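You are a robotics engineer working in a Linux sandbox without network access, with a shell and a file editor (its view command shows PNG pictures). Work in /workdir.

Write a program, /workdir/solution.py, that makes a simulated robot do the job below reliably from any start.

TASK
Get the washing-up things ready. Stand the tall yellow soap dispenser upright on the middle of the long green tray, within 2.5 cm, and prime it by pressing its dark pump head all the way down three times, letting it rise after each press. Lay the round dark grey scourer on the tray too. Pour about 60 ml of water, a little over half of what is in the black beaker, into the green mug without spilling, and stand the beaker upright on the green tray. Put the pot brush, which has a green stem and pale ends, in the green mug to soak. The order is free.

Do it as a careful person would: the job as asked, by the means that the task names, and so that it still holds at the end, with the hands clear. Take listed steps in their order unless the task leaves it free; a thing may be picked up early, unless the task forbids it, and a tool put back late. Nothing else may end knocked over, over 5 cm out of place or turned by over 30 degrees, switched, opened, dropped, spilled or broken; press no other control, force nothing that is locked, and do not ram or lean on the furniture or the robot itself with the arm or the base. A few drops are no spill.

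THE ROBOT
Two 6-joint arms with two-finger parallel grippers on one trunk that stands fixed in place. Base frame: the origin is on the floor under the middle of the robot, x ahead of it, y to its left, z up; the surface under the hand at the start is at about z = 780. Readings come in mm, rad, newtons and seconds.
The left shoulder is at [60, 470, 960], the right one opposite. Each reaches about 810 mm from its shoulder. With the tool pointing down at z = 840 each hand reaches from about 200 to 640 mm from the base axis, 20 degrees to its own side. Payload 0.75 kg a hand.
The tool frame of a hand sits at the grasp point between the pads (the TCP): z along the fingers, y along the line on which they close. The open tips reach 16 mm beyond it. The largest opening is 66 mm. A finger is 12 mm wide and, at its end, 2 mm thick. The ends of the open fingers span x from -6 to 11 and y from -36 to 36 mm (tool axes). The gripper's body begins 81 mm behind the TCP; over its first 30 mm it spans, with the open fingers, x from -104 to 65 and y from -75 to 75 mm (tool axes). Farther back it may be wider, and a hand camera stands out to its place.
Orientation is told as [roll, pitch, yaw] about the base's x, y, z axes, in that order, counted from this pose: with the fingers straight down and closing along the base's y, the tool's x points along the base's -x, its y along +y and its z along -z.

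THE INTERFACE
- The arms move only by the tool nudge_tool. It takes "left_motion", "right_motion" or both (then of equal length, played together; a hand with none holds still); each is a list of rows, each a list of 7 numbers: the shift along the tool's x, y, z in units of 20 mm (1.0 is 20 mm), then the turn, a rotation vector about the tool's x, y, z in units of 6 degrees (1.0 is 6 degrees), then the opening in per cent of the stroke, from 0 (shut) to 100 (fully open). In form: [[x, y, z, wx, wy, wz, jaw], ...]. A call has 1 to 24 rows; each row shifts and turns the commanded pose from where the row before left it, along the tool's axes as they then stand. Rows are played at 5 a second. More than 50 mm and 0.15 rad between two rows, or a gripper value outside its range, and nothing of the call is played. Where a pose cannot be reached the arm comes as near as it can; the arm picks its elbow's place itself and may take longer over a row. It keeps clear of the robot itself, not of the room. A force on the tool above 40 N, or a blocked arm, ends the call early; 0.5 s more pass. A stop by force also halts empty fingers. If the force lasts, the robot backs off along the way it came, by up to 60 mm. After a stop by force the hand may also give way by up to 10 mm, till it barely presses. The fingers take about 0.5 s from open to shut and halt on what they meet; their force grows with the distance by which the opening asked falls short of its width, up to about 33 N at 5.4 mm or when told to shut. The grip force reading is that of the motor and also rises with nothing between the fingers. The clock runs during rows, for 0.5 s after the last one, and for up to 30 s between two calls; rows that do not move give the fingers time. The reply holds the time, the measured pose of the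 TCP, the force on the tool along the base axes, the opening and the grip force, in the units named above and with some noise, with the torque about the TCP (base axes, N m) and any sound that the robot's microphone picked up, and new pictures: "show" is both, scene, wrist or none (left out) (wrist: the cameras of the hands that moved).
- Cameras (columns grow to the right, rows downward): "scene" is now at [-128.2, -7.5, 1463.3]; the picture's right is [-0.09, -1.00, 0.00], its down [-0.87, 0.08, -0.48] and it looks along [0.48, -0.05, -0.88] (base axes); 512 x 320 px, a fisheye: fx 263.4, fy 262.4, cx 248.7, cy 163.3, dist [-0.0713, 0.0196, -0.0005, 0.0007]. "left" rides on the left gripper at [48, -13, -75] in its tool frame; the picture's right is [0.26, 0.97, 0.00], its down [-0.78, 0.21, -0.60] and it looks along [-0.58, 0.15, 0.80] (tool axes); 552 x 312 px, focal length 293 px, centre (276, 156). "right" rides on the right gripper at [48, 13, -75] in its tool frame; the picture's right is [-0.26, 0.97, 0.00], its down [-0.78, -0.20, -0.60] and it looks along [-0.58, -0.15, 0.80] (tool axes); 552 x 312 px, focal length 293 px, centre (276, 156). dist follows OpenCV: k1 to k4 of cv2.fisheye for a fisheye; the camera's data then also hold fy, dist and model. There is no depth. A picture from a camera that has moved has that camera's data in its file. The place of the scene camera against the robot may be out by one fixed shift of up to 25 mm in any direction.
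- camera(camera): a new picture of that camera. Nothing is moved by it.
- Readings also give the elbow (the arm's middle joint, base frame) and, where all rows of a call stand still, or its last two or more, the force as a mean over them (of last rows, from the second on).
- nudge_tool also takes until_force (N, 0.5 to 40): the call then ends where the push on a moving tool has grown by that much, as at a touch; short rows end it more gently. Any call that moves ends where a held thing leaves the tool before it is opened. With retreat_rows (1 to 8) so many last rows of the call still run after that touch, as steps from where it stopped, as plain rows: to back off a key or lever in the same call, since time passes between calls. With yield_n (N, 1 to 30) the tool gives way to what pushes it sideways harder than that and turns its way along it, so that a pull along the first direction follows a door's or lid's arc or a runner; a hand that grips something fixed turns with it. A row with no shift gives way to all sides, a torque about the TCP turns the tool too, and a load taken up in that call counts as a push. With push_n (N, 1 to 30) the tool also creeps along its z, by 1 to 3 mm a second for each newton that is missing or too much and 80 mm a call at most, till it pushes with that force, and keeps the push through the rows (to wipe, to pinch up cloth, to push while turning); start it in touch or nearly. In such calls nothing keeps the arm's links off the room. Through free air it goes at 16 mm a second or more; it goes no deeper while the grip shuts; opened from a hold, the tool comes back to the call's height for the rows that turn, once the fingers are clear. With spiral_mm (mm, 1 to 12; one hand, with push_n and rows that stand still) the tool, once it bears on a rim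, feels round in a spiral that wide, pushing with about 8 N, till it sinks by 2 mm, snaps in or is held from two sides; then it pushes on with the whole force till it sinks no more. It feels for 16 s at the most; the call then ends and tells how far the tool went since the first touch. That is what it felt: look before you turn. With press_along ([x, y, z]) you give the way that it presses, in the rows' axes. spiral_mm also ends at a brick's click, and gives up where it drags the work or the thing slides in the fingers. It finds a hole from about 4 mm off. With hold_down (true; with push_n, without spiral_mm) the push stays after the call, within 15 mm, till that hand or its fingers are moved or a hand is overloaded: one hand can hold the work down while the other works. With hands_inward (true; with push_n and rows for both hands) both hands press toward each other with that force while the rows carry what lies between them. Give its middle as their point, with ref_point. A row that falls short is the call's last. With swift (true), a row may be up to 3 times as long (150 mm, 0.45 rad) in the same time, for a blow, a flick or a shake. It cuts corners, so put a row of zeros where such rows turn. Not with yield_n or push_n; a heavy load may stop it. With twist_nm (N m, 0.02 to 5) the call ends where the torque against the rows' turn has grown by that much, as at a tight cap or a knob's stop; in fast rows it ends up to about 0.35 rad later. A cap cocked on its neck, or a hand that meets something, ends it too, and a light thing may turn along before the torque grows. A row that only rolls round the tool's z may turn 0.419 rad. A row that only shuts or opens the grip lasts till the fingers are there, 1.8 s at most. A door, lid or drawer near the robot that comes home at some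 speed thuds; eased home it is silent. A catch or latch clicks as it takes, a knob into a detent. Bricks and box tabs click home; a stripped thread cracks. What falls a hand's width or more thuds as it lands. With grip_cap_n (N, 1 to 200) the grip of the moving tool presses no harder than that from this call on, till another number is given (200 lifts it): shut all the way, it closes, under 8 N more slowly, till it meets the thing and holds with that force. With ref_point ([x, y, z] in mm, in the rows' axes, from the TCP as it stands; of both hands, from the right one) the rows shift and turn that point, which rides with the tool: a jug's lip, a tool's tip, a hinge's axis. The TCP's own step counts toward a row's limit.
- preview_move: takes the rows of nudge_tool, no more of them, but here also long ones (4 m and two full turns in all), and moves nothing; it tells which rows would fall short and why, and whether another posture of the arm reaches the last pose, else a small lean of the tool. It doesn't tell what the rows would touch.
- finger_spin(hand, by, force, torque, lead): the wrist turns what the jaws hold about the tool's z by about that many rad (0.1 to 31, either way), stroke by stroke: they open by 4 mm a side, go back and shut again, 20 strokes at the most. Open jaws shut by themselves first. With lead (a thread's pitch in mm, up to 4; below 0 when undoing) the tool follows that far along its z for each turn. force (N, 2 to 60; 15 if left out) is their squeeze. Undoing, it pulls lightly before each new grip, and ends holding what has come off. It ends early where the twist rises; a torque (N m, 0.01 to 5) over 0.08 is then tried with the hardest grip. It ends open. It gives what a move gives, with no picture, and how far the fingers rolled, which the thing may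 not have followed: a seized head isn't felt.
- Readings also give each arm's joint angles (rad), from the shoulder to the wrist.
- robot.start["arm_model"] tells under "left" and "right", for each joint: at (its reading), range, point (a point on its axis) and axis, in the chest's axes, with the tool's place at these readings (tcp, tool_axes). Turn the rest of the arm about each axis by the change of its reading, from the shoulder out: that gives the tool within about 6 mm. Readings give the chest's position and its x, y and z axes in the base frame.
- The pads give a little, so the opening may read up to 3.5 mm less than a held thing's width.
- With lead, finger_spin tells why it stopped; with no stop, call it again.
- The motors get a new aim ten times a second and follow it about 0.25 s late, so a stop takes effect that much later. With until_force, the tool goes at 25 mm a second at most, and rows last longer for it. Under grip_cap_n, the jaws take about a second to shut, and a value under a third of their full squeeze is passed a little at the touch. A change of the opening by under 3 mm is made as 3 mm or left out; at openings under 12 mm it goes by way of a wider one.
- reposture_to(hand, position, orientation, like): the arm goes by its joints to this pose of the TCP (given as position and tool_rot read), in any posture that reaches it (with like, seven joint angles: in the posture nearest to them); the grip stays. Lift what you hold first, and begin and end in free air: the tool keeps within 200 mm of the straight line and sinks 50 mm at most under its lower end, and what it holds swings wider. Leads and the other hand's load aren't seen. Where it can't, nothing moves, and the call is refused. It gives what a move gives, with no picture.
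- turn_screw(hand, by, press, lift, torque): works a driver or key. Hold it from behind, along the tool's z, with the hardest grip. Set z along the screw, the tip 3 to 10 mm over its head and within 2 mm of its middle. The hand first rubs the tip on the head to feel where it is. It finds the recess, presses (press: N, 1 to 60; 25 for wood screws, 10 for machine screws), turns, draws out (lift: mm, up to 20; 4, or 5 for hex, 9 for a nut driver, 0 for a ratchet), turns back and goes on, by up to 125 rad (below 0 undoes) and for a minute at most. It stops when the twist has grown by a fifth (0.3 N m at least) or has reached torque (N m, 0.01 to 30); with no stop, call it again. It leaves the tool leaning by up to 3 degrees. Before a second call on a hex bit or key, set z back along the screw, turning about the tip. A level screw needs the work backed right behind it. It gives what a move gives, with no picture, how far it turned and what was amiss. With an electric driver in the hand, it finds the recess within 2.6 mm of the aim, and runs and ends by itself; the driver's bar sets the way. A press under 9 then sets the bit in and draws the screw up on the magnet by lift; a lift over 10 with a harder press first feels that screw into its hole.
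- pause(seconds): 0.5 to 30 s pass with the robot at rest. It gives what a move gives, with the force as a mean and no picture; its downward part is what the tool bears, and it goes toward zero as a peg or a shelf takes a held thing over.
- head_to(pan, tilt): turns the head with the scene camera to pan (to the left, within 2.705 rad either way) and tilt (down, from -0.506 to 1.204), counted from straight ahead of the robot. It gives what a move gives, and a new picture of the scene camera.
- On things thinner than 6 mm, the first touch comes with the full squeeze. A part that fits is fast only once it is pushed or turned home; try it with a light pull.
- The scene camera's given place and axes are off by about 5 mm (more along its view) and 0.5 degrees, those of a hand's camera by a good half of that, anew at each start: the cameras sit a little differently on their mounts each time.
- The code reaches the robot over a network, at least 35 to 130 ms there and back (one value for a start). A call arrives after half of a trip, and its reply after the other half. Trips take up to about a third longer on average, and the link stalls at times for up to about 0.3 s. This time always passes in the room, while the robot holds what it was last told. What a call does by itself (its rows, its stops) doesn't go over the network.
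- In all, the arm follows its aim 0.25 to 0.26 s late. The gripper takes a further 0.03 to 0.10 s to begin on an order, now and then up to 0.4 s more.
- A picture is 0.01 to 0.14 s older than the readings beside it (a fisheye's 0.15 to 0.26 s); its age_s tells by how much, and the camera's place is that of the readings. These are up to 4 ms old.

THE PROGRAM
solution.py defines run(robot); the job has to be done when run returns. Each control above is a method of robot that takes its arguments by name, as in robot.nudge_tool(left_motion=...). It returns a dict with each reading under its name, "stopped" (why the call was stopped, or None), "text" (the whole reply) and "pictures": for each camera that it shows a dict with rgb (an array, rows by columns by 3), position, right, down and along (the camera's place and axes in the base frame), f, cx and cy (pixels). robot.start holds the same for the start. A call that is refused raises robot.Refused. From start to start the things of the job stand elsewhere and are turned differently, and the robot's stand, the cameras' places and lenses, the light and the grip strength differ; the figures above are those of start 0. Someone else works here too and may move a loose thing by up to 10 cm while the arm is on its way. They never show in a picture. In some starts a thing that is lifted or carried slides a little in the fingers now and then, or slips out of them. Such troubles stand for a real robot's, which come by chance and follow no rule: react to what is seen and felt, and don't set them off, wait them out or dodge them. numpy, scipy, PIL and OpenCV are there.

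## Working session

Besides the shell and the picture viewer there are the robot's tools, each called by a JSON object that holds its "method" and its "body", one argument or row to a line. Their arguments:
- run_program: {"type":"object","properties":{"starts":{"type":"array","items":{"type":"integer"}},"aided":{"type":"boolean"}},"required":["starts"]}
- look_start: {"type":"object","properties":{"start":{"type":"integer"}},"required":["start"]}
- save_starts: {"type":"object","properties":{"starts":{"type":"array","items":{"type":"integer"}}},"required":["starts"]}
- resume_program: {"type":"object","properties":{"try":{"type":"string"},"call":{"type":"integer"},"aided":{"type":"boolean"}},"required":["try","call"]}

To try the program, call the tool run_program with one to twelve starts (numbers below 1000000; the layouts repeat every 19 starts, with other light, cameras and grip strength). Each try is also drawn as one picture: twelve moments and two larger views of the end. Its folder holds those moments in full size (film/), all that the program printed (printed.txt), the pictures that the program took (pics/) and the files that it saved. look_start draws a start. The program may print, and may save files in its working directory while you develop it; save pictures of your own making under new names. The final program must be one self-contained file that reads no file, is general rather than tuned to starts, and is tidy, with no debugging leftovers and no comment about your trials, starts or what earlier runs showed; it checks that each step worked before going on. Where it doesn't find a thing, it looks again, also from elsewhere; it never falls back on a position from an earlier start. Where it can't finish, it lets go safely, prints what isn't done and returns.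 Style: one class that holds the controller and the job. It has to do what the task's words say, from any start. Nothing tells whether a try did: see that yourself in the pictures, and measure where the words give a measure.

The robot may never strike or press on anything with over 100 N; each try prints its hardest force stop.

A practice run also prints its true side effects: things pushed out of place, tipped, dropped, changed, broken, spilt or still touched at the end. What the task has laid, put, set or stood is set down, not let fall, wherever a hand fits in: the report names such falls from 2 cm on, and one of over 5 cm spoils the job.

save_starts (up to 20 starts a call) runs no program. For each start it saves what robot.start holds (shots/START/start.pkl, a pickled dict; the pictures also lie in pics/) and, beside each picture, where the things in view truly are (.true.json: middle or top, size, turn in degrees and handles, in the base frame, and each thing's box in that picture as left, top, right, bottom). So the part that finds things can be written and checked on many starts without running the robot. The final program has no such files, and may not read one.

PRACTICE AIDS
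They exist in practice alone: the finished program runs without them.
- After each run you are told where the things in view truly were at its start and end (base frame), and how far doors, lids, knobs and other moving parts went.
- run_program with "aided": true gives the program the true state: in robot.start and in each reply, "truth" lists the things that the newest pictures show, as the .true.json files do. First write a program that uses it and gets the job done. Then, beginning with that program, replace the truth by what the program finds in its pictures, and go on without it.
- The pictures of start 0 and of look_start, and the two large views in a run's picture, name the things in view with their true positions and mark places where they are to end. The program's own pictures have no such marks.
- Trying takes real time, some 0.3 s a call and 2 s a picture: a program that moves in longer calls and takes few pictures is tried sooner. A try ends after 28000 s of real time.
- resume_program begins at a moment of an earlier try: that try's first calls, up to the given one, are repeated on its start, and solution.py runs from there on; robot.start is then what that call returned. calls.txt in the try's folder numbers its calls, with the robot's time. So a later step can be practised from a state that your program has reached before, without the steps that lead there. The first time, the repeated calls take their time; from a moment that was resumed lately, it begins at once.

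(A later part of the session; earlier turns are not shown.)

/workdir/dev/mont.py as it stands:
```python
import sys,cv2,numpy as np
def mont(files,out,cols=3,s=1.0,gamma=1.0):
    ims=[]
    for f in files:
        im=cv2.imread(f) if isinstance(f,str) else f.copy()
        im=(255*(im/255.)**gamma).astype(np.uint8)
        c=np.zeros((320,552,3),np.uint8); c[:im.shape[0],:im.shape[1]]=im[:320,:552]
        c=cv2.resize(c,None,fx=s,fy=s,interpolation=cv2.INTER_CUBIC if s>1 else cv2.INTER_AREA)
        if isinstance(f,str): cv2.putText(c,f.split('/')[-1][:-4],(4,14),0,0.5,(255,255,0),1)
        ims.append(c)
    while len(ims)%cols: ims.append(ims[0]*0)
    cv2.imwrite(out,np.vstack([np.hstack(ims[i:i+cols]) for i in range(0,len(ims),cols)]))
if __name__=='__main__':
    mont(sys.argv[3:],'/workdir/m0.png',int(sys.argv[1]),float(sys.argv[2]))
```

View /workdir/runs/021_start11/film.png

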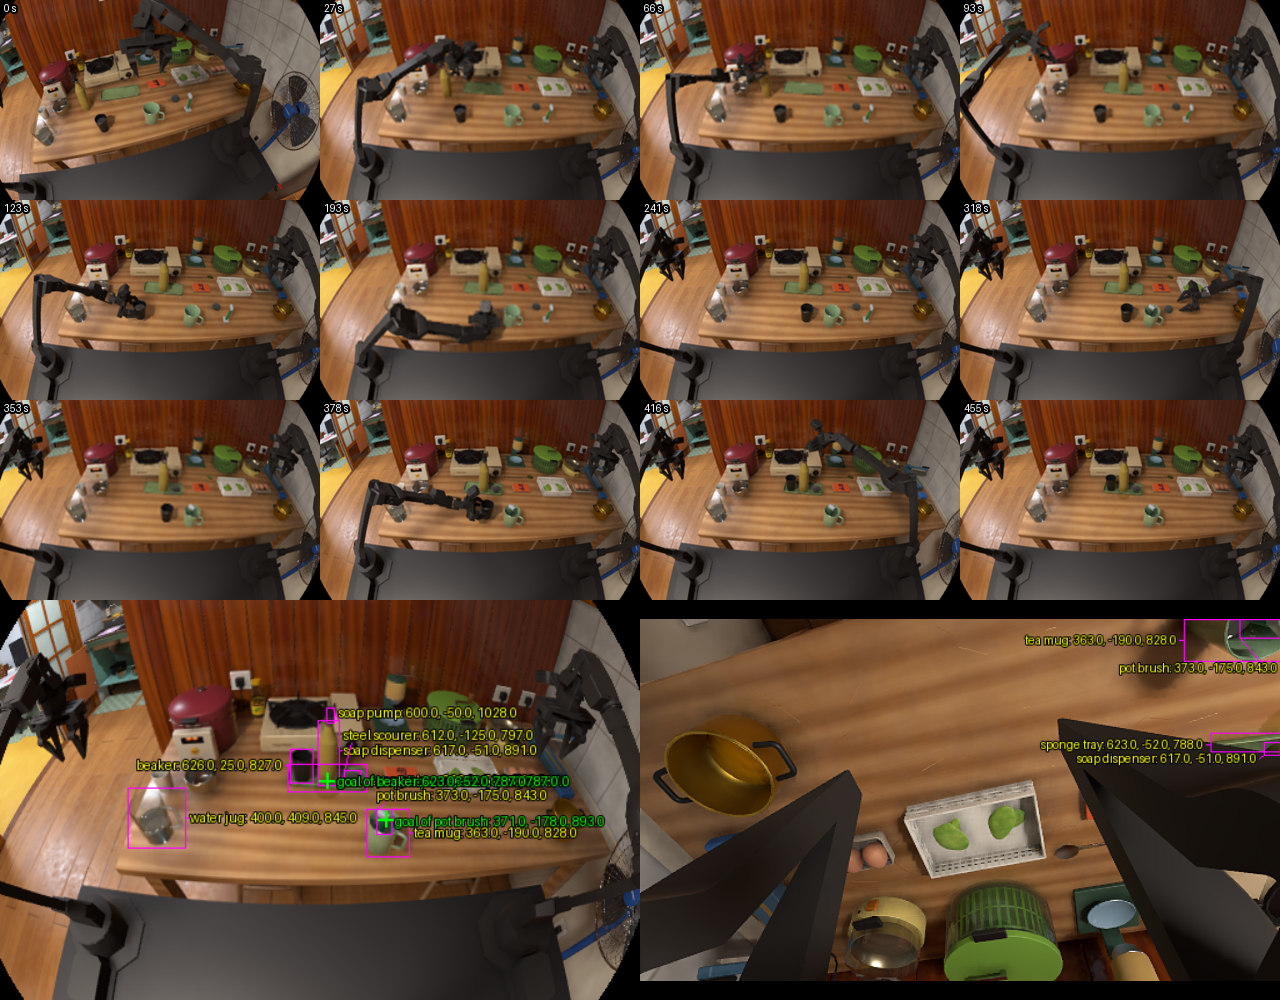

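```bash
cd /workdir; awk '$1>=15 && $1<=110' runs/021_start11/log.txt | cut -c1-210; grep -n -B8 -A1 SETBACK runs/021_start7/log.txt | cut -c1-210
```

```text
 15 look left tra 0.97/0.8 dis 0.74/0.3  | 
 15 EXAMINE left dispenser
 16  glide l 2 at [ 468.  201. 1051.] miss [-0.5 -1.8 -0.9] q [34. 19. 66. -1. 84.  2.] w 66.0
 17 look left tra 0.97/0.4 dis 0.88/1.0  | 
 17 PICK_UP dispenser left cost 1.1 dip 3
 19  glide l 2 at [506. 176. 988.] miss [-0.6  1.7  2. ] q [  48.   21.  116. -129.   56.  147.] w 66.0
 20 look scene tra 0.92/1.0 mug 0.88/1.0 bea 0.66/1.0 bru 0.94/1.0 sco 0.95/1.0  | 
 21 look left   | 
 21 SETBACK in pick_up the dispenser is no longer where it was
 21 SETBACK in bring the dispenser is no longer where it was
 23  glide l 2 at [ 289.  470. 1180.] miss [-1.5 -0.  -0.4] q [  1. -20.  87.  -1. 112.  -1.] w 66.0
 23 TAKE_STOCK
 24 look scene tra 0.89/1.0 dis 0.89/1.0 mug 0.88/1.0 bea 0.62/1.0 bru 0.94/1.0 sco 0.92/1.0  | 
 24 BRING dispenser left cost 1.4 dip 3
 25  glide l 2 at [ 459.   53. 1007.] miss [ 1.4 -3.   0.3] q [47. 34. 52. -2. 75.  3.] w 66.0
 26 look left tra 0.97/0.8 dis 0.69/0.3  | 
 26 EXAMINE left dispenser
 27  glide l 2 at [ 491.  213. 1065.] miss [-3.3  0.2 -1.2] q [ 31.  32.  42.  -0. 103. -17.] w 66.0
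 28 look left tra 0.98/0.4 dis 0.83/1.0 bea 0.58/0.3  | bru[ 4.2 -0.7]
 28 PICK_UP dispenser left cost 1.2 dip 3
 30  glide l 2 at [541. 225. 986.] miss [-0.9  0.  -0.5] q [   9.   27.  106.  109.   64. -138.] w 66.0
 31 look scene tra 0.90/1.0 dis 0.87/0.9 mug 0.89/1.0 bea 0.62/1.0 bru 0.89/1.0 sco 0.96/1.0  | bru[ 4.6 -0.6]
 32 look left   | bru[ 4.6 -0.6]
 33  glide l 3 at [554. 200. 984.] miss [ 1.4  1.  -0.9] q [  12.   30.  102.  112.   61. -137.] w 66.0
 34  glide l 1 at [553. 198. 985.] miss [ 0.3 -1.  -0.4] q [  12.   30.  101.  112.   61. -137.] w 66.0
 35  glide l 3 at [567. 167. 983.] miss [ 0.3  1.1 -0.2] q [  16.   33.   96.  113.   58. -136.] w 66.0
 36  jaw l 0 24.4
 37  glide l 3 at [ 566.  167. 1009.] miss [-1.7  0.1 -8.8] q [  16.   30.   95.  110.   55. -130.] w 24.4
 38   grip dispenser 0.83/0.7
 38 look scene tra 0.92/1.0 mug 0.90/1.0 bea 0.61/1.0 bru 0.90/1.0 sco 0.93/1.0  | dis[-2.1  4.8] bru[ 5.1 -1.3]
 38 PUT_DOWN left
 40  glide l 2 at [ 617.  -47. 1026.] miss [ 0.2  1.  -6.1] q [ 35.  59.  37.  91.  32. -96.] w 24.3
 40 CONFIRM tray left
 41   grip dispenser 0.67/0.7
 41 look scene tra 0.89/0.9 mug 0.88/1.0 bea 0.66/1.0 bru 0.92/1.0 sco 0.95/1.0  | tra[-3.6  2.5] dis[-0.7  4. ] bru[ 5.  -1.3]
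 42  glide l 1 at [ 615.  -48. 1011.] miss [-0.4  0.5 -3.7] q [  35.   59.   40.   95.   31. -101.] w 24.3
 42 LOWER left
 51  sink [7.9, 9.2, -1.5, 4.3, 4.0, 0.8, -0.0, 0.1, 0.1] drift [ -1.   -1.2 -24.7] z 3.6 F [-2.6, 2.1, 6.3]
 52 LET_GO left
 53  jaw l 66 65.7
 54  glide l 6 at [590.  12. 996.] miss [-0.   1.3  5.3] q [  32.   46.   68.  116.   40. -127.] w 65.7
 56  glide l 1 at [ 286.  470. 1179.] miss [-3.6 -0.1 -1.3] q [  0. -19.  87.  -1. 113.  -1.] w 65.7
 56 TAKE_STOCK
 57 look scene tra 0.90/0.8 dis 0.81/1.0 mug 0.89/1.0 bea 0.65/1.0 bru 0.90/1.0 sco 0.93/1.0  | tra[-4.3  2.5] bru[ 4.7 -1.3]
 57 BRING beaker left cost 13.6 dip 26
 58  glide l 1 at [ 501.  139. 1031.] miss [-0.2  0.9 -0.8] q [ 36.  37.  41.   2.  92. -19.] w 65.7
 59 look left tra 0.98/0.7 dis 0.82/1.0  | tra[-3.8  2.1] bru[ 5.  -1.3]
 59 EXAMINE left mug
 60  glide l 1 at [275. -46. 996.] miss [ 0.2 -1.9  2.5] q [68. 30. 62. -2. 70.  2.] w 65.7
 61 look left tra!0.58/0.2 dis 0.62/0.3 mug 0.88/1.0 bru 0.91/1.0 sco 0.97/0.7  | 
 61 EXAMINE left beaker
 62  glide l 1 at [319. 129. 980.] miss [-0.6  3.3 -2.1] q [53. 14. 88. -1. 76.  1.] w 65.7
 63 look left tra 0.89/0.7 dis 0.74/0.5 bea 0.72/1.0 sco 0.90/0.3  | 
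 63 water beaker 111.7
 63 PICK_UP beaker left cost 12.6 dip 26
 64  glide l 2 at [398. 132. 847.] miss [ 0.9  0.3 -2.9] q [  25.   34.  109.   84.   59. -139.] w 65.7
 65 look scene tra 0.90/0.8 dis 0.78/1.0 mug 0.89/1.0 bea 0.65/0.9 bru 0.94/1.0 sco 0.95/1.0  | 
 66 look left tra 0.75/0.4 bea 0.71/0.7  | 
 67  glide l 3 at [393. 104. 839.] miss [0.5 0.2 1.2] q [  28.   37.  107.   88.   58. -140.] w 65.7
 68  glide l 3 at [390.  74. 823.] miss [1.3 0.1 0.6] q [  32.   40.  103.   92.   55. -140.] w 65.7
 69  jaw l 0 54.3
 70  glide l 3 at [389.  74. 857.] miss [-1.8  0.8 -1.7] q [  32.   35.  104.   89.   55. -135.] w 54.3
 71   grip beaker 0.51/0.5
 71 look scene tra 0.94/0.8 dis 0.79/1.0 mug 0.89/1.0 bru 0.91/1.0 sco 0.96/1.0  | bea[ 1.  -0.5]
 71 POUR left 111.7
 73  glide l 2 at [ 445. -111.  857.] miss [ 0.6  0.2 -1.7] q [  47.   57.   58.   80.   37. -100.] w 54.3
 73 CONFIRM mug left
 74   grip beaker 0.64/0.3
 74 look scene dis 0.78/0.4 mug 0.82/1.0 bru 0.91/1.0 sco 0.94/1.0  | bea[ 2.9 -0.2]
 75  glide l 6 at [ 442. -111.  916.] miss [-2.4 -0.1 -2.7] q [ 47.  51.  59.  73.  39. -91.] w 54.3
 77  glide l 10 at [ 404. -144.  928.] miss [-1.5  0.7 -1.8] q [ 59.  49.  50.  14.  34. -54.] w 54.3
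 78   grip beaker 0.20/0.1
 78 look scene mug 0.81/0.7 bru 0.89/1.0 sco 0.94/1.0  | bea[19.8 14.2]
 79   STOP stopped in row 16 (left hand): the force on the tool passed its limit at 40 N (the readings are from after the stop); the commanded pose is now the measured one []
 80   STOP stopped in row 13 (left hand): the force on the tool passed its limit at 40 N (the readings are from after the stop); the commanded pose is now the measured one []
 80  glide l 19 at [ 410. -148.  950.] miss [-33.7 -37.2  31.6] q [ 65.  52.  40. -23.  45. -40.] w 54.2
 81   STOP stopped in row 5 (left hand): the force on the tool passed its limit at 40 N (the readings are from after the stop); the commanded pose is now the measured one []
 81  glide l 18 at [ 412. -151.  978.] miss [-32.6 -39.8  59.5] q [ 65.  50.  39. -23.  44. -40.] w 54.2
 81 SETBACK in pour the left hand is held up
 81 SETBACK in bring the left hand is held up
 81 SET_ASIDE left
 81 PUT_DOWN left
 83   STOP stopped in row 9 (left hand): the force on the tool passed its limit at 40 N (the readings are from after the stop); the commanded pose is now the measured one []
 83  glide l 3 at [ 514. -117. 1000.] miss [112.1 -66.2 131.3] q [ 60.  59.  24. -39.  46.  12.] w 54.2
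 87   STOP stopped in row 7 (left hand): the force on the tool passed its limit at 40 N (the readings are from after the stop); the commanded pose is now the measured one []
 87  glide l 4 at [ 411. -105. 1065.] miss [  9.  -54.5 197. ] q [ 73.  50.  33. -61.  66.  76.] w 53.6
 88   TRUE beaker in hand [-7.5  0.6  4.5] tilt 0.7 w 52.3 z 230.5
 91  glide l 2 at [405. -53. 878.] miss [ 3.3 -3.1  9.8] q [ 72.  48.  72. -80.  54. 112.] w 52.3
 91 CONFIRM tray left
 92   grip beaker 0.00/0.0
 92 look scene tra 0.92/0.6 dis 0.79/0.7 mug 0.84/0.8 bru 0.91/1.0 sco 0.94/1.0  | bea[ 7.1 -0.9]
 93  glide l 1 at [404. -50. 868.] miss [ 2.2  0.1 -0.1] q [ 72.  49.  72. -80.  54. 111.] w 52.3
 94  glide l 2 at [402. -50. 853.] miss [ 0.4 -0.   1.4] q [ 72.  51.  72. -81.  54. 113.] w 52.3
 94 LOWER left
105  sink [1.9, 5.0, 4.9, 4.1, 1.3, 4.2, 3.4, 4.4, 4.0, -0.1, 0.3] drift [  1.4  -4.5 -33.2] z -3.8 F [-6.8, 19.8, 10.3]
106 LET_GO left
107  jaw l 66 66.0
108  glide l 6 at [352. -45. 853.] miss [ 6.5 -0.1  6.1] q [ 77.  48.  80. -82.  58. 120.] w 66.0
110  glide l 2 at [ 291.  472. 1179.] miss [ 0.6  1.9 -0.9] q [ -1. -20.  87.   1. 112.  -2.] w 66.0
110 TAKE_STOCK
102-103 look right tra 0.91/0.6 bea 0.62/1.0 sco 0.98/0.8  | dis[3.6 2.7]
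103-103 EXAMINE right dispenser
104-104  glide r 1 at [ 291.   27. 1036.] miss [ 0.8 -0.7  0.4] q [66. 27. 59. -0. 75.  4.] w 66.1
105-105 look right tra 0.63/0.3 dis 0.72/1.0 bea 0.68/0.5  | dis[3.2 2.7]
106-105 PICK_UP dispenser right cost 0.0 dip 3
107-107  glide r 2 at [320.  85. 990.] miss [-6.4  4.8  5. ] q [  71.   28.  103. -149.   41.  159.] w 66.1
108-108 look scene tra 0.85/0.5 bea 0.84/0.7 sco 0.86/1.0  | dis[3.1 2.6]
109-109 look right   | dis[3.1 2.6]
110:109 SETBACK in pick_up the dispenser is no longer where it was
111:109 SETBACK in bring the dispenser is no longer where it was
112-111  glide r 2 at [ 291. -472. 1180.] miss [ 0.7 -1.9  0.4] q [ -0. -20.  87.   1. 112.   1.] w 66.1
```

```bash
cd /workdir; python dev/mont.py 2 1.2 runs/021_start11/ov/020_scene.jpg runs/021_start11/ov/021_left.jpg runs/021_start7/ov/108_scene.jpg runs/021_start7/ov/109_right.jpg runs/021_start11/ov/032_left.jpg runs/021_start11/ov/066_left.jpg
```

```text
(no output)
```

View /workdir/m0.png

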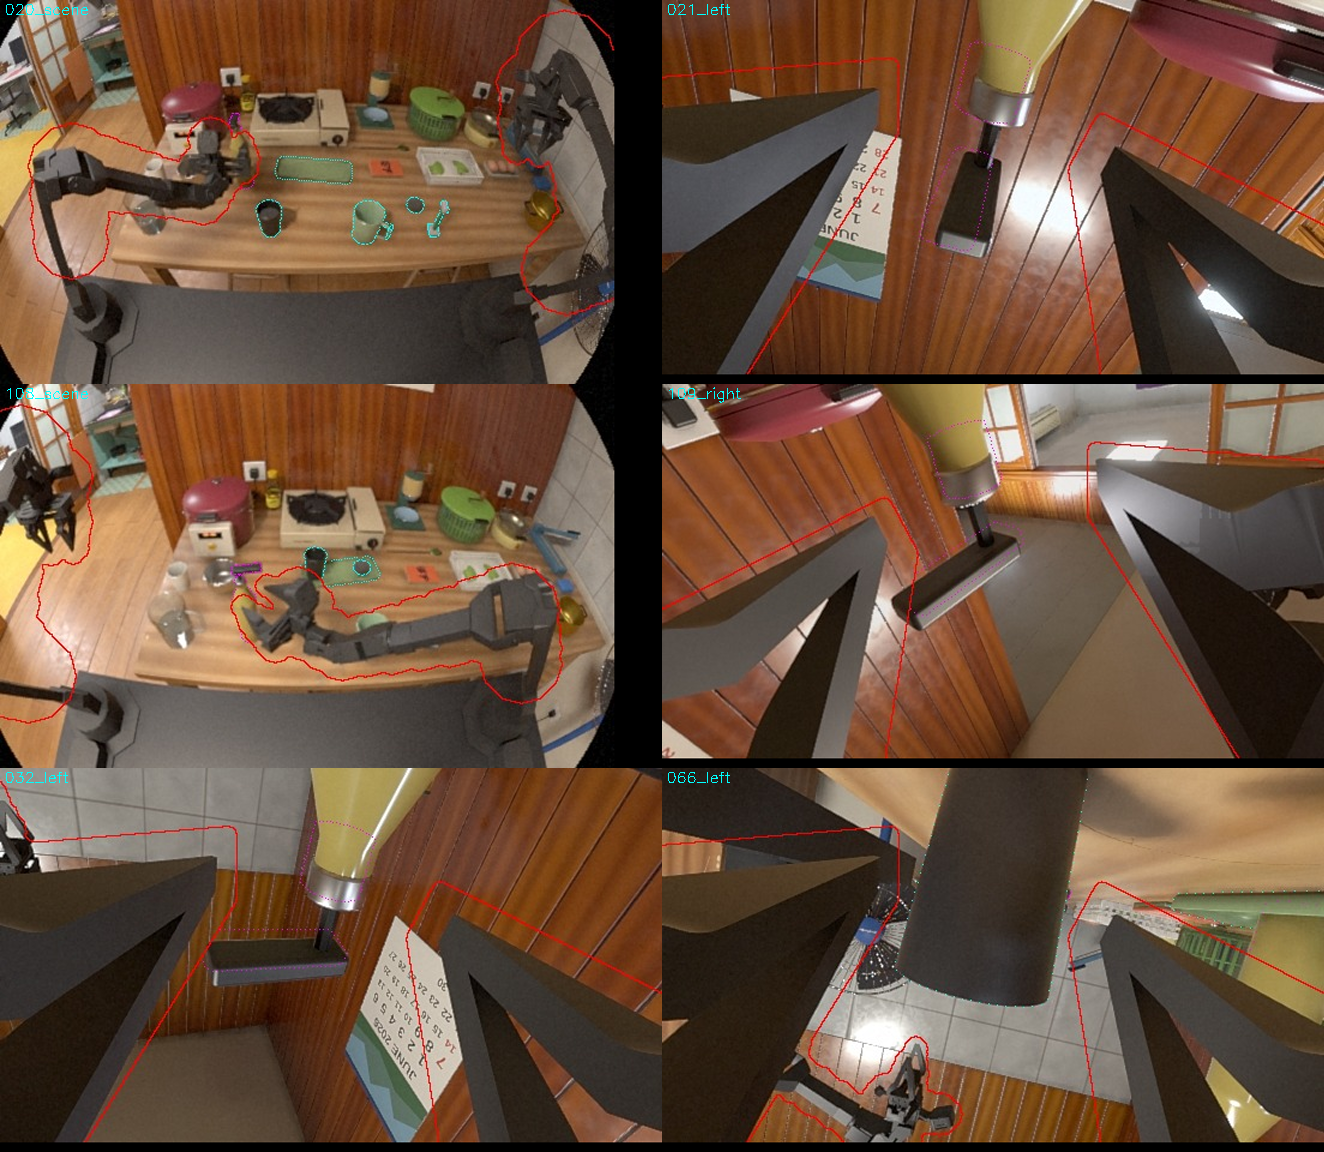

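```bash
cd /workdir; cat dev/calls.py; python dev/calls.py runs/021_start11 75 88 2>&1 | cut -c1-260 || true; cat dev/force.py | head -40
```

```text
import pickle,sys,numpy as np
np.set_printoptions(precision=1,suppress=True,linewidth=200)
calls,pics=pickle.load(open(f'runs/{sys.argv[1]}/log.pkl','rb'))
for i in range(int(sys.argv[2]),int(sys.argv[3])+1):
    k,kw,r=calls[i-1]
    if k!='nudge_tool': print(i,k); continue
    h='left' if 'left_motion' in kw else 'right'; m=np.array(kw[h+'_motion'])
    print(i,h[0],len(m),'sum',(m[:,:3].sum(0)*20),'p',np.array(r[h+'_position']),'F',np.array(r[h+'_force']),'T',r[h+'_torque'],'w',r[h+'_width'],'q',(np.delete(r[h+'_joint angles'],2)*57.3).round(1),'STOP' if r['stopped'] else '')
Traceback (most recent call last):
  File "/workdir/dev/calls.py", line 3, in <module>
    calls,pics=pickle.load(open(f'runs/{sys.argv[1]}/log.pkl','rb'))
                           ~~~~^^^^^^^^^^^^^^^^^^^^^^^^^^^^^^^^^^^^
FileNotFoundError: [Errno 2] No such file or directory: 'runs/runs/021_start11/log.pkl'
exec(open('/workdir/dev/load.py').read().split("if __name__")[0])
from scipy.optimize import least_squares
A=pickle.load(open('/workdir/dev/fric.pkl','rb'))
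D=[]
for d in A:
    e,w,t=links(d.h,d.q); u=unit((place_of(w)-SHOULDER[d.h])*[1,1,0]); d.r=np.array([(place_of(x)-SHOULDER[d.h])@u for x in(e,w,t)])/1000
    if d.bad or d.w<5 or len(d.C)<6 or (d.w<60 and not d.held): continue
    st=np.diff(d.C[-4:],axis=0)
    if np.all(np.abs(st.sum(0))[[0,1,2,4]]>.004) and np.all(np.abs(np.sign(st).sum(0))[[0,1,2,4]]==3): d.s=np.sign(st.sum(0)); D.append(d)
def gains(p,d):
    re,rw,rt=d.r; m=p[12]*(d.held=='dis')
    f=np.array([p[0],p[1]+abs(p[6]*re+p[7]*(rw-re)+p[8]*(rt-rw)+m*rt),p[2]+p[9]*abs(p[7]*(rw-re)+p[8]*(rt-rw)+m*(rt-re)),p[3],p[4]+p[13]*abs(rt-rw),p[5]])
    J=d.J*np.repeat([1,p[11]],3)
    return -f[:,None]*(np.linalg.solve(J.T@J+p[10]**2*np.eye(6),J.T)[:3]).T
def model(p,d,s): return s@gains(p,d)-[0,0,p[14]*(d.held=='dis')]
p0=np.array([.3,.8,2,.2,.3,.02,4,3,1,.3,.05,1,1,0,5])
r=least_squares(lambda p:np.concatenate([model(p,d,d.s)-d.F for d in D]),p0,loss='soft_l1',f_scale=2); p=r.x
print(len(D),p,'rms',np.std(r.fun))
SG=np.array(list(itertools.product((-1,1),repeat=6)))
for d in A: d.worst=np.linalg.norm(model(p,d,SG),axis=1).max()
for run in sorted(set(d.run for d in D)):
    for h in HANDS:
        S=[d for d in D if d.run==run and d.h==h]; a=np.concatenate([model(p,d,d.s) for d in S]); b=np.concatenate([d.F for d in S]); print(run[2:],h[0],(a@b/(a@a)).round(2),end=' | ')
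print()
d=[d for d in A if d.run=='020_start3' and d.n==108][0]; print(gains(p,d),d.worst)
for d in [d for d in A if d.stop and 'force' in d.stop][::6]: print('STOP',d.run,d.n,(d.q/DEG).round(),d.held,'worst',d.worst.round())
for d in sorted([d for d in A if d.run not in('018_start6','020_start3') and np.abs(d.F).max()>0],key=lambda d:-np.linalg.norm(d.F)*(d.w>5))[:12]: print(d.run,d.n,(d.q/DEG).round(),d.held,d.w,'worst',d.worst.round(),d.F,d.stop and 'STOP')
```

```bash
cd /workdir; python dev/calls.py 021_start11 75 89 2>&1 | cut -c1-260; ls runs/021_start11/film runs/021_start11/pics | head -60; grep -E "^ *(7[5-9]|8[0-9])\b" runs/021_start11/calls.txt | cut -c1-150
```

```text
75 l 8 sum [-88.9   1.9 -38.7] p [ 440.7 -113.9  914.5] F [  2.   -0.5 -10.9] T [-0.08, 0.1, 0.0] w 54.3 q [ 47.   50.9  58.9  72.8  38.8 -90.8] 
76 l 7 sum [-18.5 -17.    9.7] p [ 421.5 -130.5  923.8] F [  4.8  -4.2 -10.3] T [0.06, 0.25, -0.23] w 54.3 q [ 52.6  48.1  56.9  46.5  32.4 -75.6] 
77 l 7 sum [  5.6 -30.   26.4] p [ 403.1 -147.7  929. ] F [-16.1  26.5  -2.8] T [-0.29, -0.14, 0.06] w 54.3 q [ 58.8  48.9  50.5  13.7  34.4 -53.9] 
78 camera
79 l 19 sum [ -5.   37.9 -34.3] p [ 404.7 -146.3  917.2] F [-13.6  31.9  -3.5] T [-0.27, -0.05, -0.11] w 54.2 q [ 65.9  54.5  40.4 -25.9  46.6 -39.6] STOP
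80 l 24 sum [ 10.6  14.2 -15.7] p [ 408.4 -152.1  951.1] F [0.2 0.1 4.1] T [0.16, 0.07, 0.1] w 54.2 q [ 65.2  52.3  40.  -23.5  44.5 -40. ] STOP
81 l 24 sum [ 10.   13.6 -16.1] p [ 409.5 -154.6  979.1] F [-4.9 13.1 -1.2] T [-0.31, -0.03, -0.15] w 54.2 q [ 65.1  50.5  39.2 -23.1  44.  -39.9] STOP
82 l 11 sum [36.5 86.5 21.5] p [ 492.3 -130.8 1011.9] F [-12.1  23.   -1.3] T [0.21, 0.22, 0.15] w 54.2 q [ 60.4  57.2  25.3 -33.4  45.6  -4.2] 
83 l 24 sum [-40.5  47.1 -67.5] p [ 511.6 -120.3 1001. ] F [-9.9 17.7 -3.1] T [-0.05, -0.11, -0.06] w 54.2 q [ 59.6  59.5  24.  -39.4  45.8  12.5] STOP
84 l 24 sum [-57.6  11.1 -88.2] p [ 461.  -119.5 1065. ] F [ 11.6 -27.1   0.3] T [-0.03, 0.16, -0.04] w 53.6 q [ 66.6  55.9  21.5 -51.8  58.1  46.5] 
85 l 20 sum [ 64.9 -10.5  16.8] p [ 449.  -119.  1031.3] F [ 2.3 -7.5  4. ] T [0.1, 0.2, 0.2] w 53.6 q [ 68.   56.3  25.6 -53.7  60.4  51.8] 
86 l 24 sum [ -9.6   9.  -47.5] p [ 419.7 -112.1 1063.6] F [-0.2  1.3  3.6] T [0.05, -0.03, 0.09] w 53.6 q [ 71.5  51.7  30.2 -59.8  64.8  69.9] 
87 l 21 sum [42.2 36.3 -0.2] p [ 408.4 -108.6 1066.8] F [-7.5 20.  -2.8] T [0.18, -0.06, 0.35] w 53.6 q [ 72.7  49.9  33.2 -61.4  66.2  75.6] STOP
88 l 24 sum [15.9 24.7  0.5] p [ 411.7 -101.9 1050.3] F [-5.6 16.6 -1. ] T [0.03, -0.16, 0.03] w 52.3 q [ 72.3  47.1  42.  -64.6  63.   82.1] 
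89 l 24 sum [20.3 25.4 -1. ] p [ 414.5  -88.1 1028.4] F [-6.3 11.8  0.8] T [0.11, -0.01, 0.3] w 52.3 q [ 71.6  43.1  54.3 -70.   58.6  93.2] 
runs/021_start11/film:
00_0s.png
01_27s.png
02_66s.png
03_93s.png
04_123s.png
05_193s.png
06_241s.png
07_318s.png
08_353s.png
09_378s.png
10_416s.png
11_455s.png

runs/021_start11/pics:
000_left.json
000_left.png
000_right.json
000_right.png
000_scene.json
000_scene.png
003_scene.json
003_scene.png
004_scene.json
004_scene.png
005_left.json
005_left.png
006_right.json
006_right.png
009_left.json
009_left.png
013_right.json
013_right.png
015_scene.json
015_scene.png
018_left.json
018_left.png
020_left.json
020_left.png
024_scene.json
024_scene.png
025_left.json
025_left.png
029_scene.json
029_scene.png
032_left.json
032_left.png
034_left.json
034_left.png
038_scene.json
038_scene.png
039_left.json
039_left.png
046_scene.json
046_scene.png
050_scene.json
050_scene.png
069_scene.json
069_scene.png
071_left.json
75 130.3 s nudge_tool
76 132.3 s nudge_tool
77 134.2 s nudge_tool
78 134.3 s camera
79 138.2 s nudge_tool
80 141.3 s nudge_tool
81 142.8 s nudge_tool
82 145.8 s nudge_tool
83 148.1 s nudge_tool
84 153.6 s nudge_tool
85 158.2 s nudge_tool
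86 163.6 s nudge_tool
87 165.4 s nudge_tool
88 171.5 s nudge_tool
89 176.9 s nudge_tool
```

```bash
cd /workdir; python dev/calls.py 021_start11 37 43 2>&1 | cut -c1-200; python dev/calls.py 021_start11 72 74 | cut -c1-200; cat dev/load.py; cat dev/fric.py | head -30
```

```text
37 l 6 sum [-62.1   2.1  -6.2] p [ 567.1  163.2 1001.9] F [  0.7   1.7 -15.9] T [-0.27, -0.05, -0.17] w 24.4 q [  16.1   29.7   94.9  109.6   55.3 -130.4] 
38 camera
39 l 9 sum [ 10.4  -3.1 113.6] p [ 608.    60.4 1009. ] F [-22.2  10.6  -2. ] T [-0.25, 0.02, -0.23] w 24.4 q [  25.4   42.3   69.1  103.2   43.9 -116. ] 
40 l 9 sum [-26.8 -33.4 102.5] p [ 616.5  -50.8 1019.5] F [-22.5  17.3   1.4] T [0.06, -0.06, -0.28] w 24.3 q [ 35.2  58.6  37.3  91.2  31.7 -96.3] 
41 camera
42 l 3 sum [22.  -2.3  1.1] p [ 615.4  -51.3 1004.8] F [ 4.7 -2.6  1.3] T [0.06, -0.05, -0.36] w 24.3 q [  35.4   58.8   39.7   95.2   31.1 -101.2] 
43 l 1 sum [ 7.5 -1.6 -0.2] p [614.1 -51.1 996.8] F [-6.7  4.4  0.3] T [-0.07, 0.0, 0.31] w 24.3 q [  35.4   58.9   40.7   96.4   31.3 -102.6] 
72 l 8 sum [-26.8  47.8  81. ] p [425.5 -17.8 858.7] F [-14.6  13.6   3.5] T [-0.2, 0.17, -0.17] w 54.3 q [  38.9   45.2   81.8   84.8   49.  -118.6] 
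73 l 8 sum [-39.2  23.1  85.6] p [ 443.4 -113.7  855.2] F [-13.   14.5   5.9] T [0.04, 0.11, -0.3] w 54.3 q [  46.8   57.1   58.5   79.7   37.5 -100.1] 
74 camera
import pickle,glob,sys
exec(open('/workdir/solution.py').read().split('# ---- development')[0])
np.set_printoptions(precision=2,suppress=True,linewidth=200)
def readpose(r,h):
    w=WashingUp.__new__(WashingUp); w.readings=r; return w.read_pose(h)
def jac(h,q):
    T=forward(h,q+1e-5*np.eye(6)); T0=forward(h,q)
    return np.hstack([(place_of(T)-place_of(T0))/1000,Rotation.from_matrix(T[:,:3,:3]@T0[:3,:3].T).as_rotvec()])/1e-5
def load(pats):
  D=[]
  for f in sorted(sum([glob.glob(p) for p in pats],[])):
    calls,_=pickle.load(open(f,'rb')); cmd={}; last={}; slide={h:np.zeros(6) for h in HANDS}; prevc={}
    for i,(k,kw,r) in enumerate(calls):
        if k=='reposture_to': h=kw['hand']; cmd[h]=shift(kw['position'])@turn(Y,np.pi); last[h]=np.delete(r[h+'_joint angles'],2)
        if k=='nudge_tool':
            h='left' if 'left_motion' in kw else 'right'; q=np.delete(r[h+'_joint angles'],2); P=[cmd[h]]
            for row in kw[h+'_motion']: cmd[h]=cmd[h]@from_vector(np.array(row[:6])*np.repeat([20,6*DEG],3)); P.append(cmd[h])
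            bad=r['stopped'] or any('out of reach' in a for a in r)
            if bad: cmd[h]=readpose(r,h)
            if q[4]<0.1: last[h]=q; continue
            C=inverse(h,np.array(P)); held=None
            for t in r.get('truth',[]):
                if t['name']=='soap dispenser' and t['foot_top_z'][0]>790: held='dis'
            if not (15<r[h+'_width']<26): held=None
            D.append(SimpleNamespace(run=f.split('/')[-2],n=i+1,h=h,q=q,C=C,F=np.array(r[h+'_force']),w=r[h+'_width'],bad=bool(bad),stop=r['stopped'],J=jac(h,q),dq=q-last[h],held=held))
            last[h]=q
  return D
if __name__=='__main__':
  A=load(['/workdir/runs/01[78]_*/log.pkl','/workdir/runs/02*/log.pkl']); pickle.dump(A,open('/workdir/dev/fric.pkl','wb'))
  for j in range(6):
    rows=[];b=[];k=[]
    for d in A:
        if d.bad or d.w<5 or len(d.C)<5 or (d.w<60 and not d.held): continue
        st=np.diff(d.C[-5:,j])
        if abs(st.sum())<.012 or abs(np.sign(st).sum())<4 or abs(d.dq[j])<.02: continue
        s=np.sign(st.sum()); reach=np.linalg.norm((place_of(forward(d.h,d.q))-SHOULDER[d.h])[:2]); tau=-d.J[j,2]*(d.held=='dis'); lev=-d.J[j,2]
        rows.append([1,reach/500,lev,-s,-s*reach/500,tau,-s*abs(tau)]); b.append((d.q[j]-d.C[-1,j])/DEG); k.append(d.held=='dis')
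    M=np.array(rows); b=np.array(b); k=np.array(k); w=np.ones(len(b))
    for _ in range(10):
        x=np.linalg.lstsq(np.vstack([M*w[:,None],.02*np.eye(7)]),np.r_[b*w,np.zeros(7)],rcond=None)[0]; r=b-M@x; w=1/np.sqrt(1+(r/.3)**2)
    print(j,len(b),k.sum(),x,'rms',np.median(np.abs(r[~k])).round(2),np.median(np.abs(r[k])).round(2),'tau',np.percentile(M[k,5],[0,50,100]))
import pickle,sys,glob,numpy as np,itertools
exec(open('src/p1_head.py').read()+open('src/p2_geom.py').read())
np.set_printoptions(precision=2,suppress=True,linewidth=200)
def jac(h,q):
    T=forward(h,q); M=forward(h,q+1e-5*np.eye(6))
    v=(place_of(M)-place_of(T))/1e-5/1000; w=Rotation.from_matrix(M[:,:3,:3]@T[:3,:3].T).as_rotvec()/1e-5
    return np.hstack([v,w])  # rows: joints
D=[]
for f in sorted(glob.glob('runs/01[78]_*/log.pkl')):
    calls,_=pickle.load(open(f,'rb')); last={}
    for i,(k,kw,r) in enumerate(calls):
        if k=='nudge_tool':
            h='left' if 'left_motion' in kw else 'right'; q=np.delete(r[h+'_joint angles'],2)
            if h in last:
                tau=jac(h,q)@np.r_[r[h+'_force'],r[h+'_torque']]
                D.append((f,i+1,h,q,q-last[h],tau,r[h+'_width'],bool(r['stopped']),np.linalg.norm(r[h+'_force']),len(kw[h+'_motion'])))
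        for h in HANDS:
            if h+'_joint angles' in r: last[h]=np.delete(r[h+'_joint angles'],2)
pickle.dump(D,open('dev/fric.pkl','wb'))
if __name__=='__main__':
  for run in sorted(set(d[0] for d in D)):
    for h in HANDS:
        S=[d for d in D if d[0]==run and d[2]==h and d[6]>60 and not d[7]]
        tau=np.array([d[5] for d in S]); dq=np.array([d[4] for d in S])
        print(run[5:15],h[0],len(S),'med',np.array([np.median((tau[:,j]*np.sign(dq[:,j]))[np.abs(dq[:,j])>.03]) for j in range(6)]),'p90',np.percentile(np.abs(tau),90,axis=0),'maxF',max(d[8] for d in S).round())
  S=[d for d in D if d[6]>60 and not d[7]]
  reach=np.array([np.linalg.norm((place_of(forward(d[2],d[3]))-SHOULDER[d[2]])[:2]) for d in S]); tau=np.array([d[5] for d in S]); dq=np.array([d[4] for d in S])
  for lo in range(200,800,100):
      m=(reach>lo)&(reach<lo+100)
      print(lo,m.sum(),'pos',np.array([np.median(tau[m&(dq[:,j]>.03),j]) for j in range(6)]),'neg',np.array([np.median(tau[m&(dq[:,j]<-.03),j]) for j in range(6)]))
```

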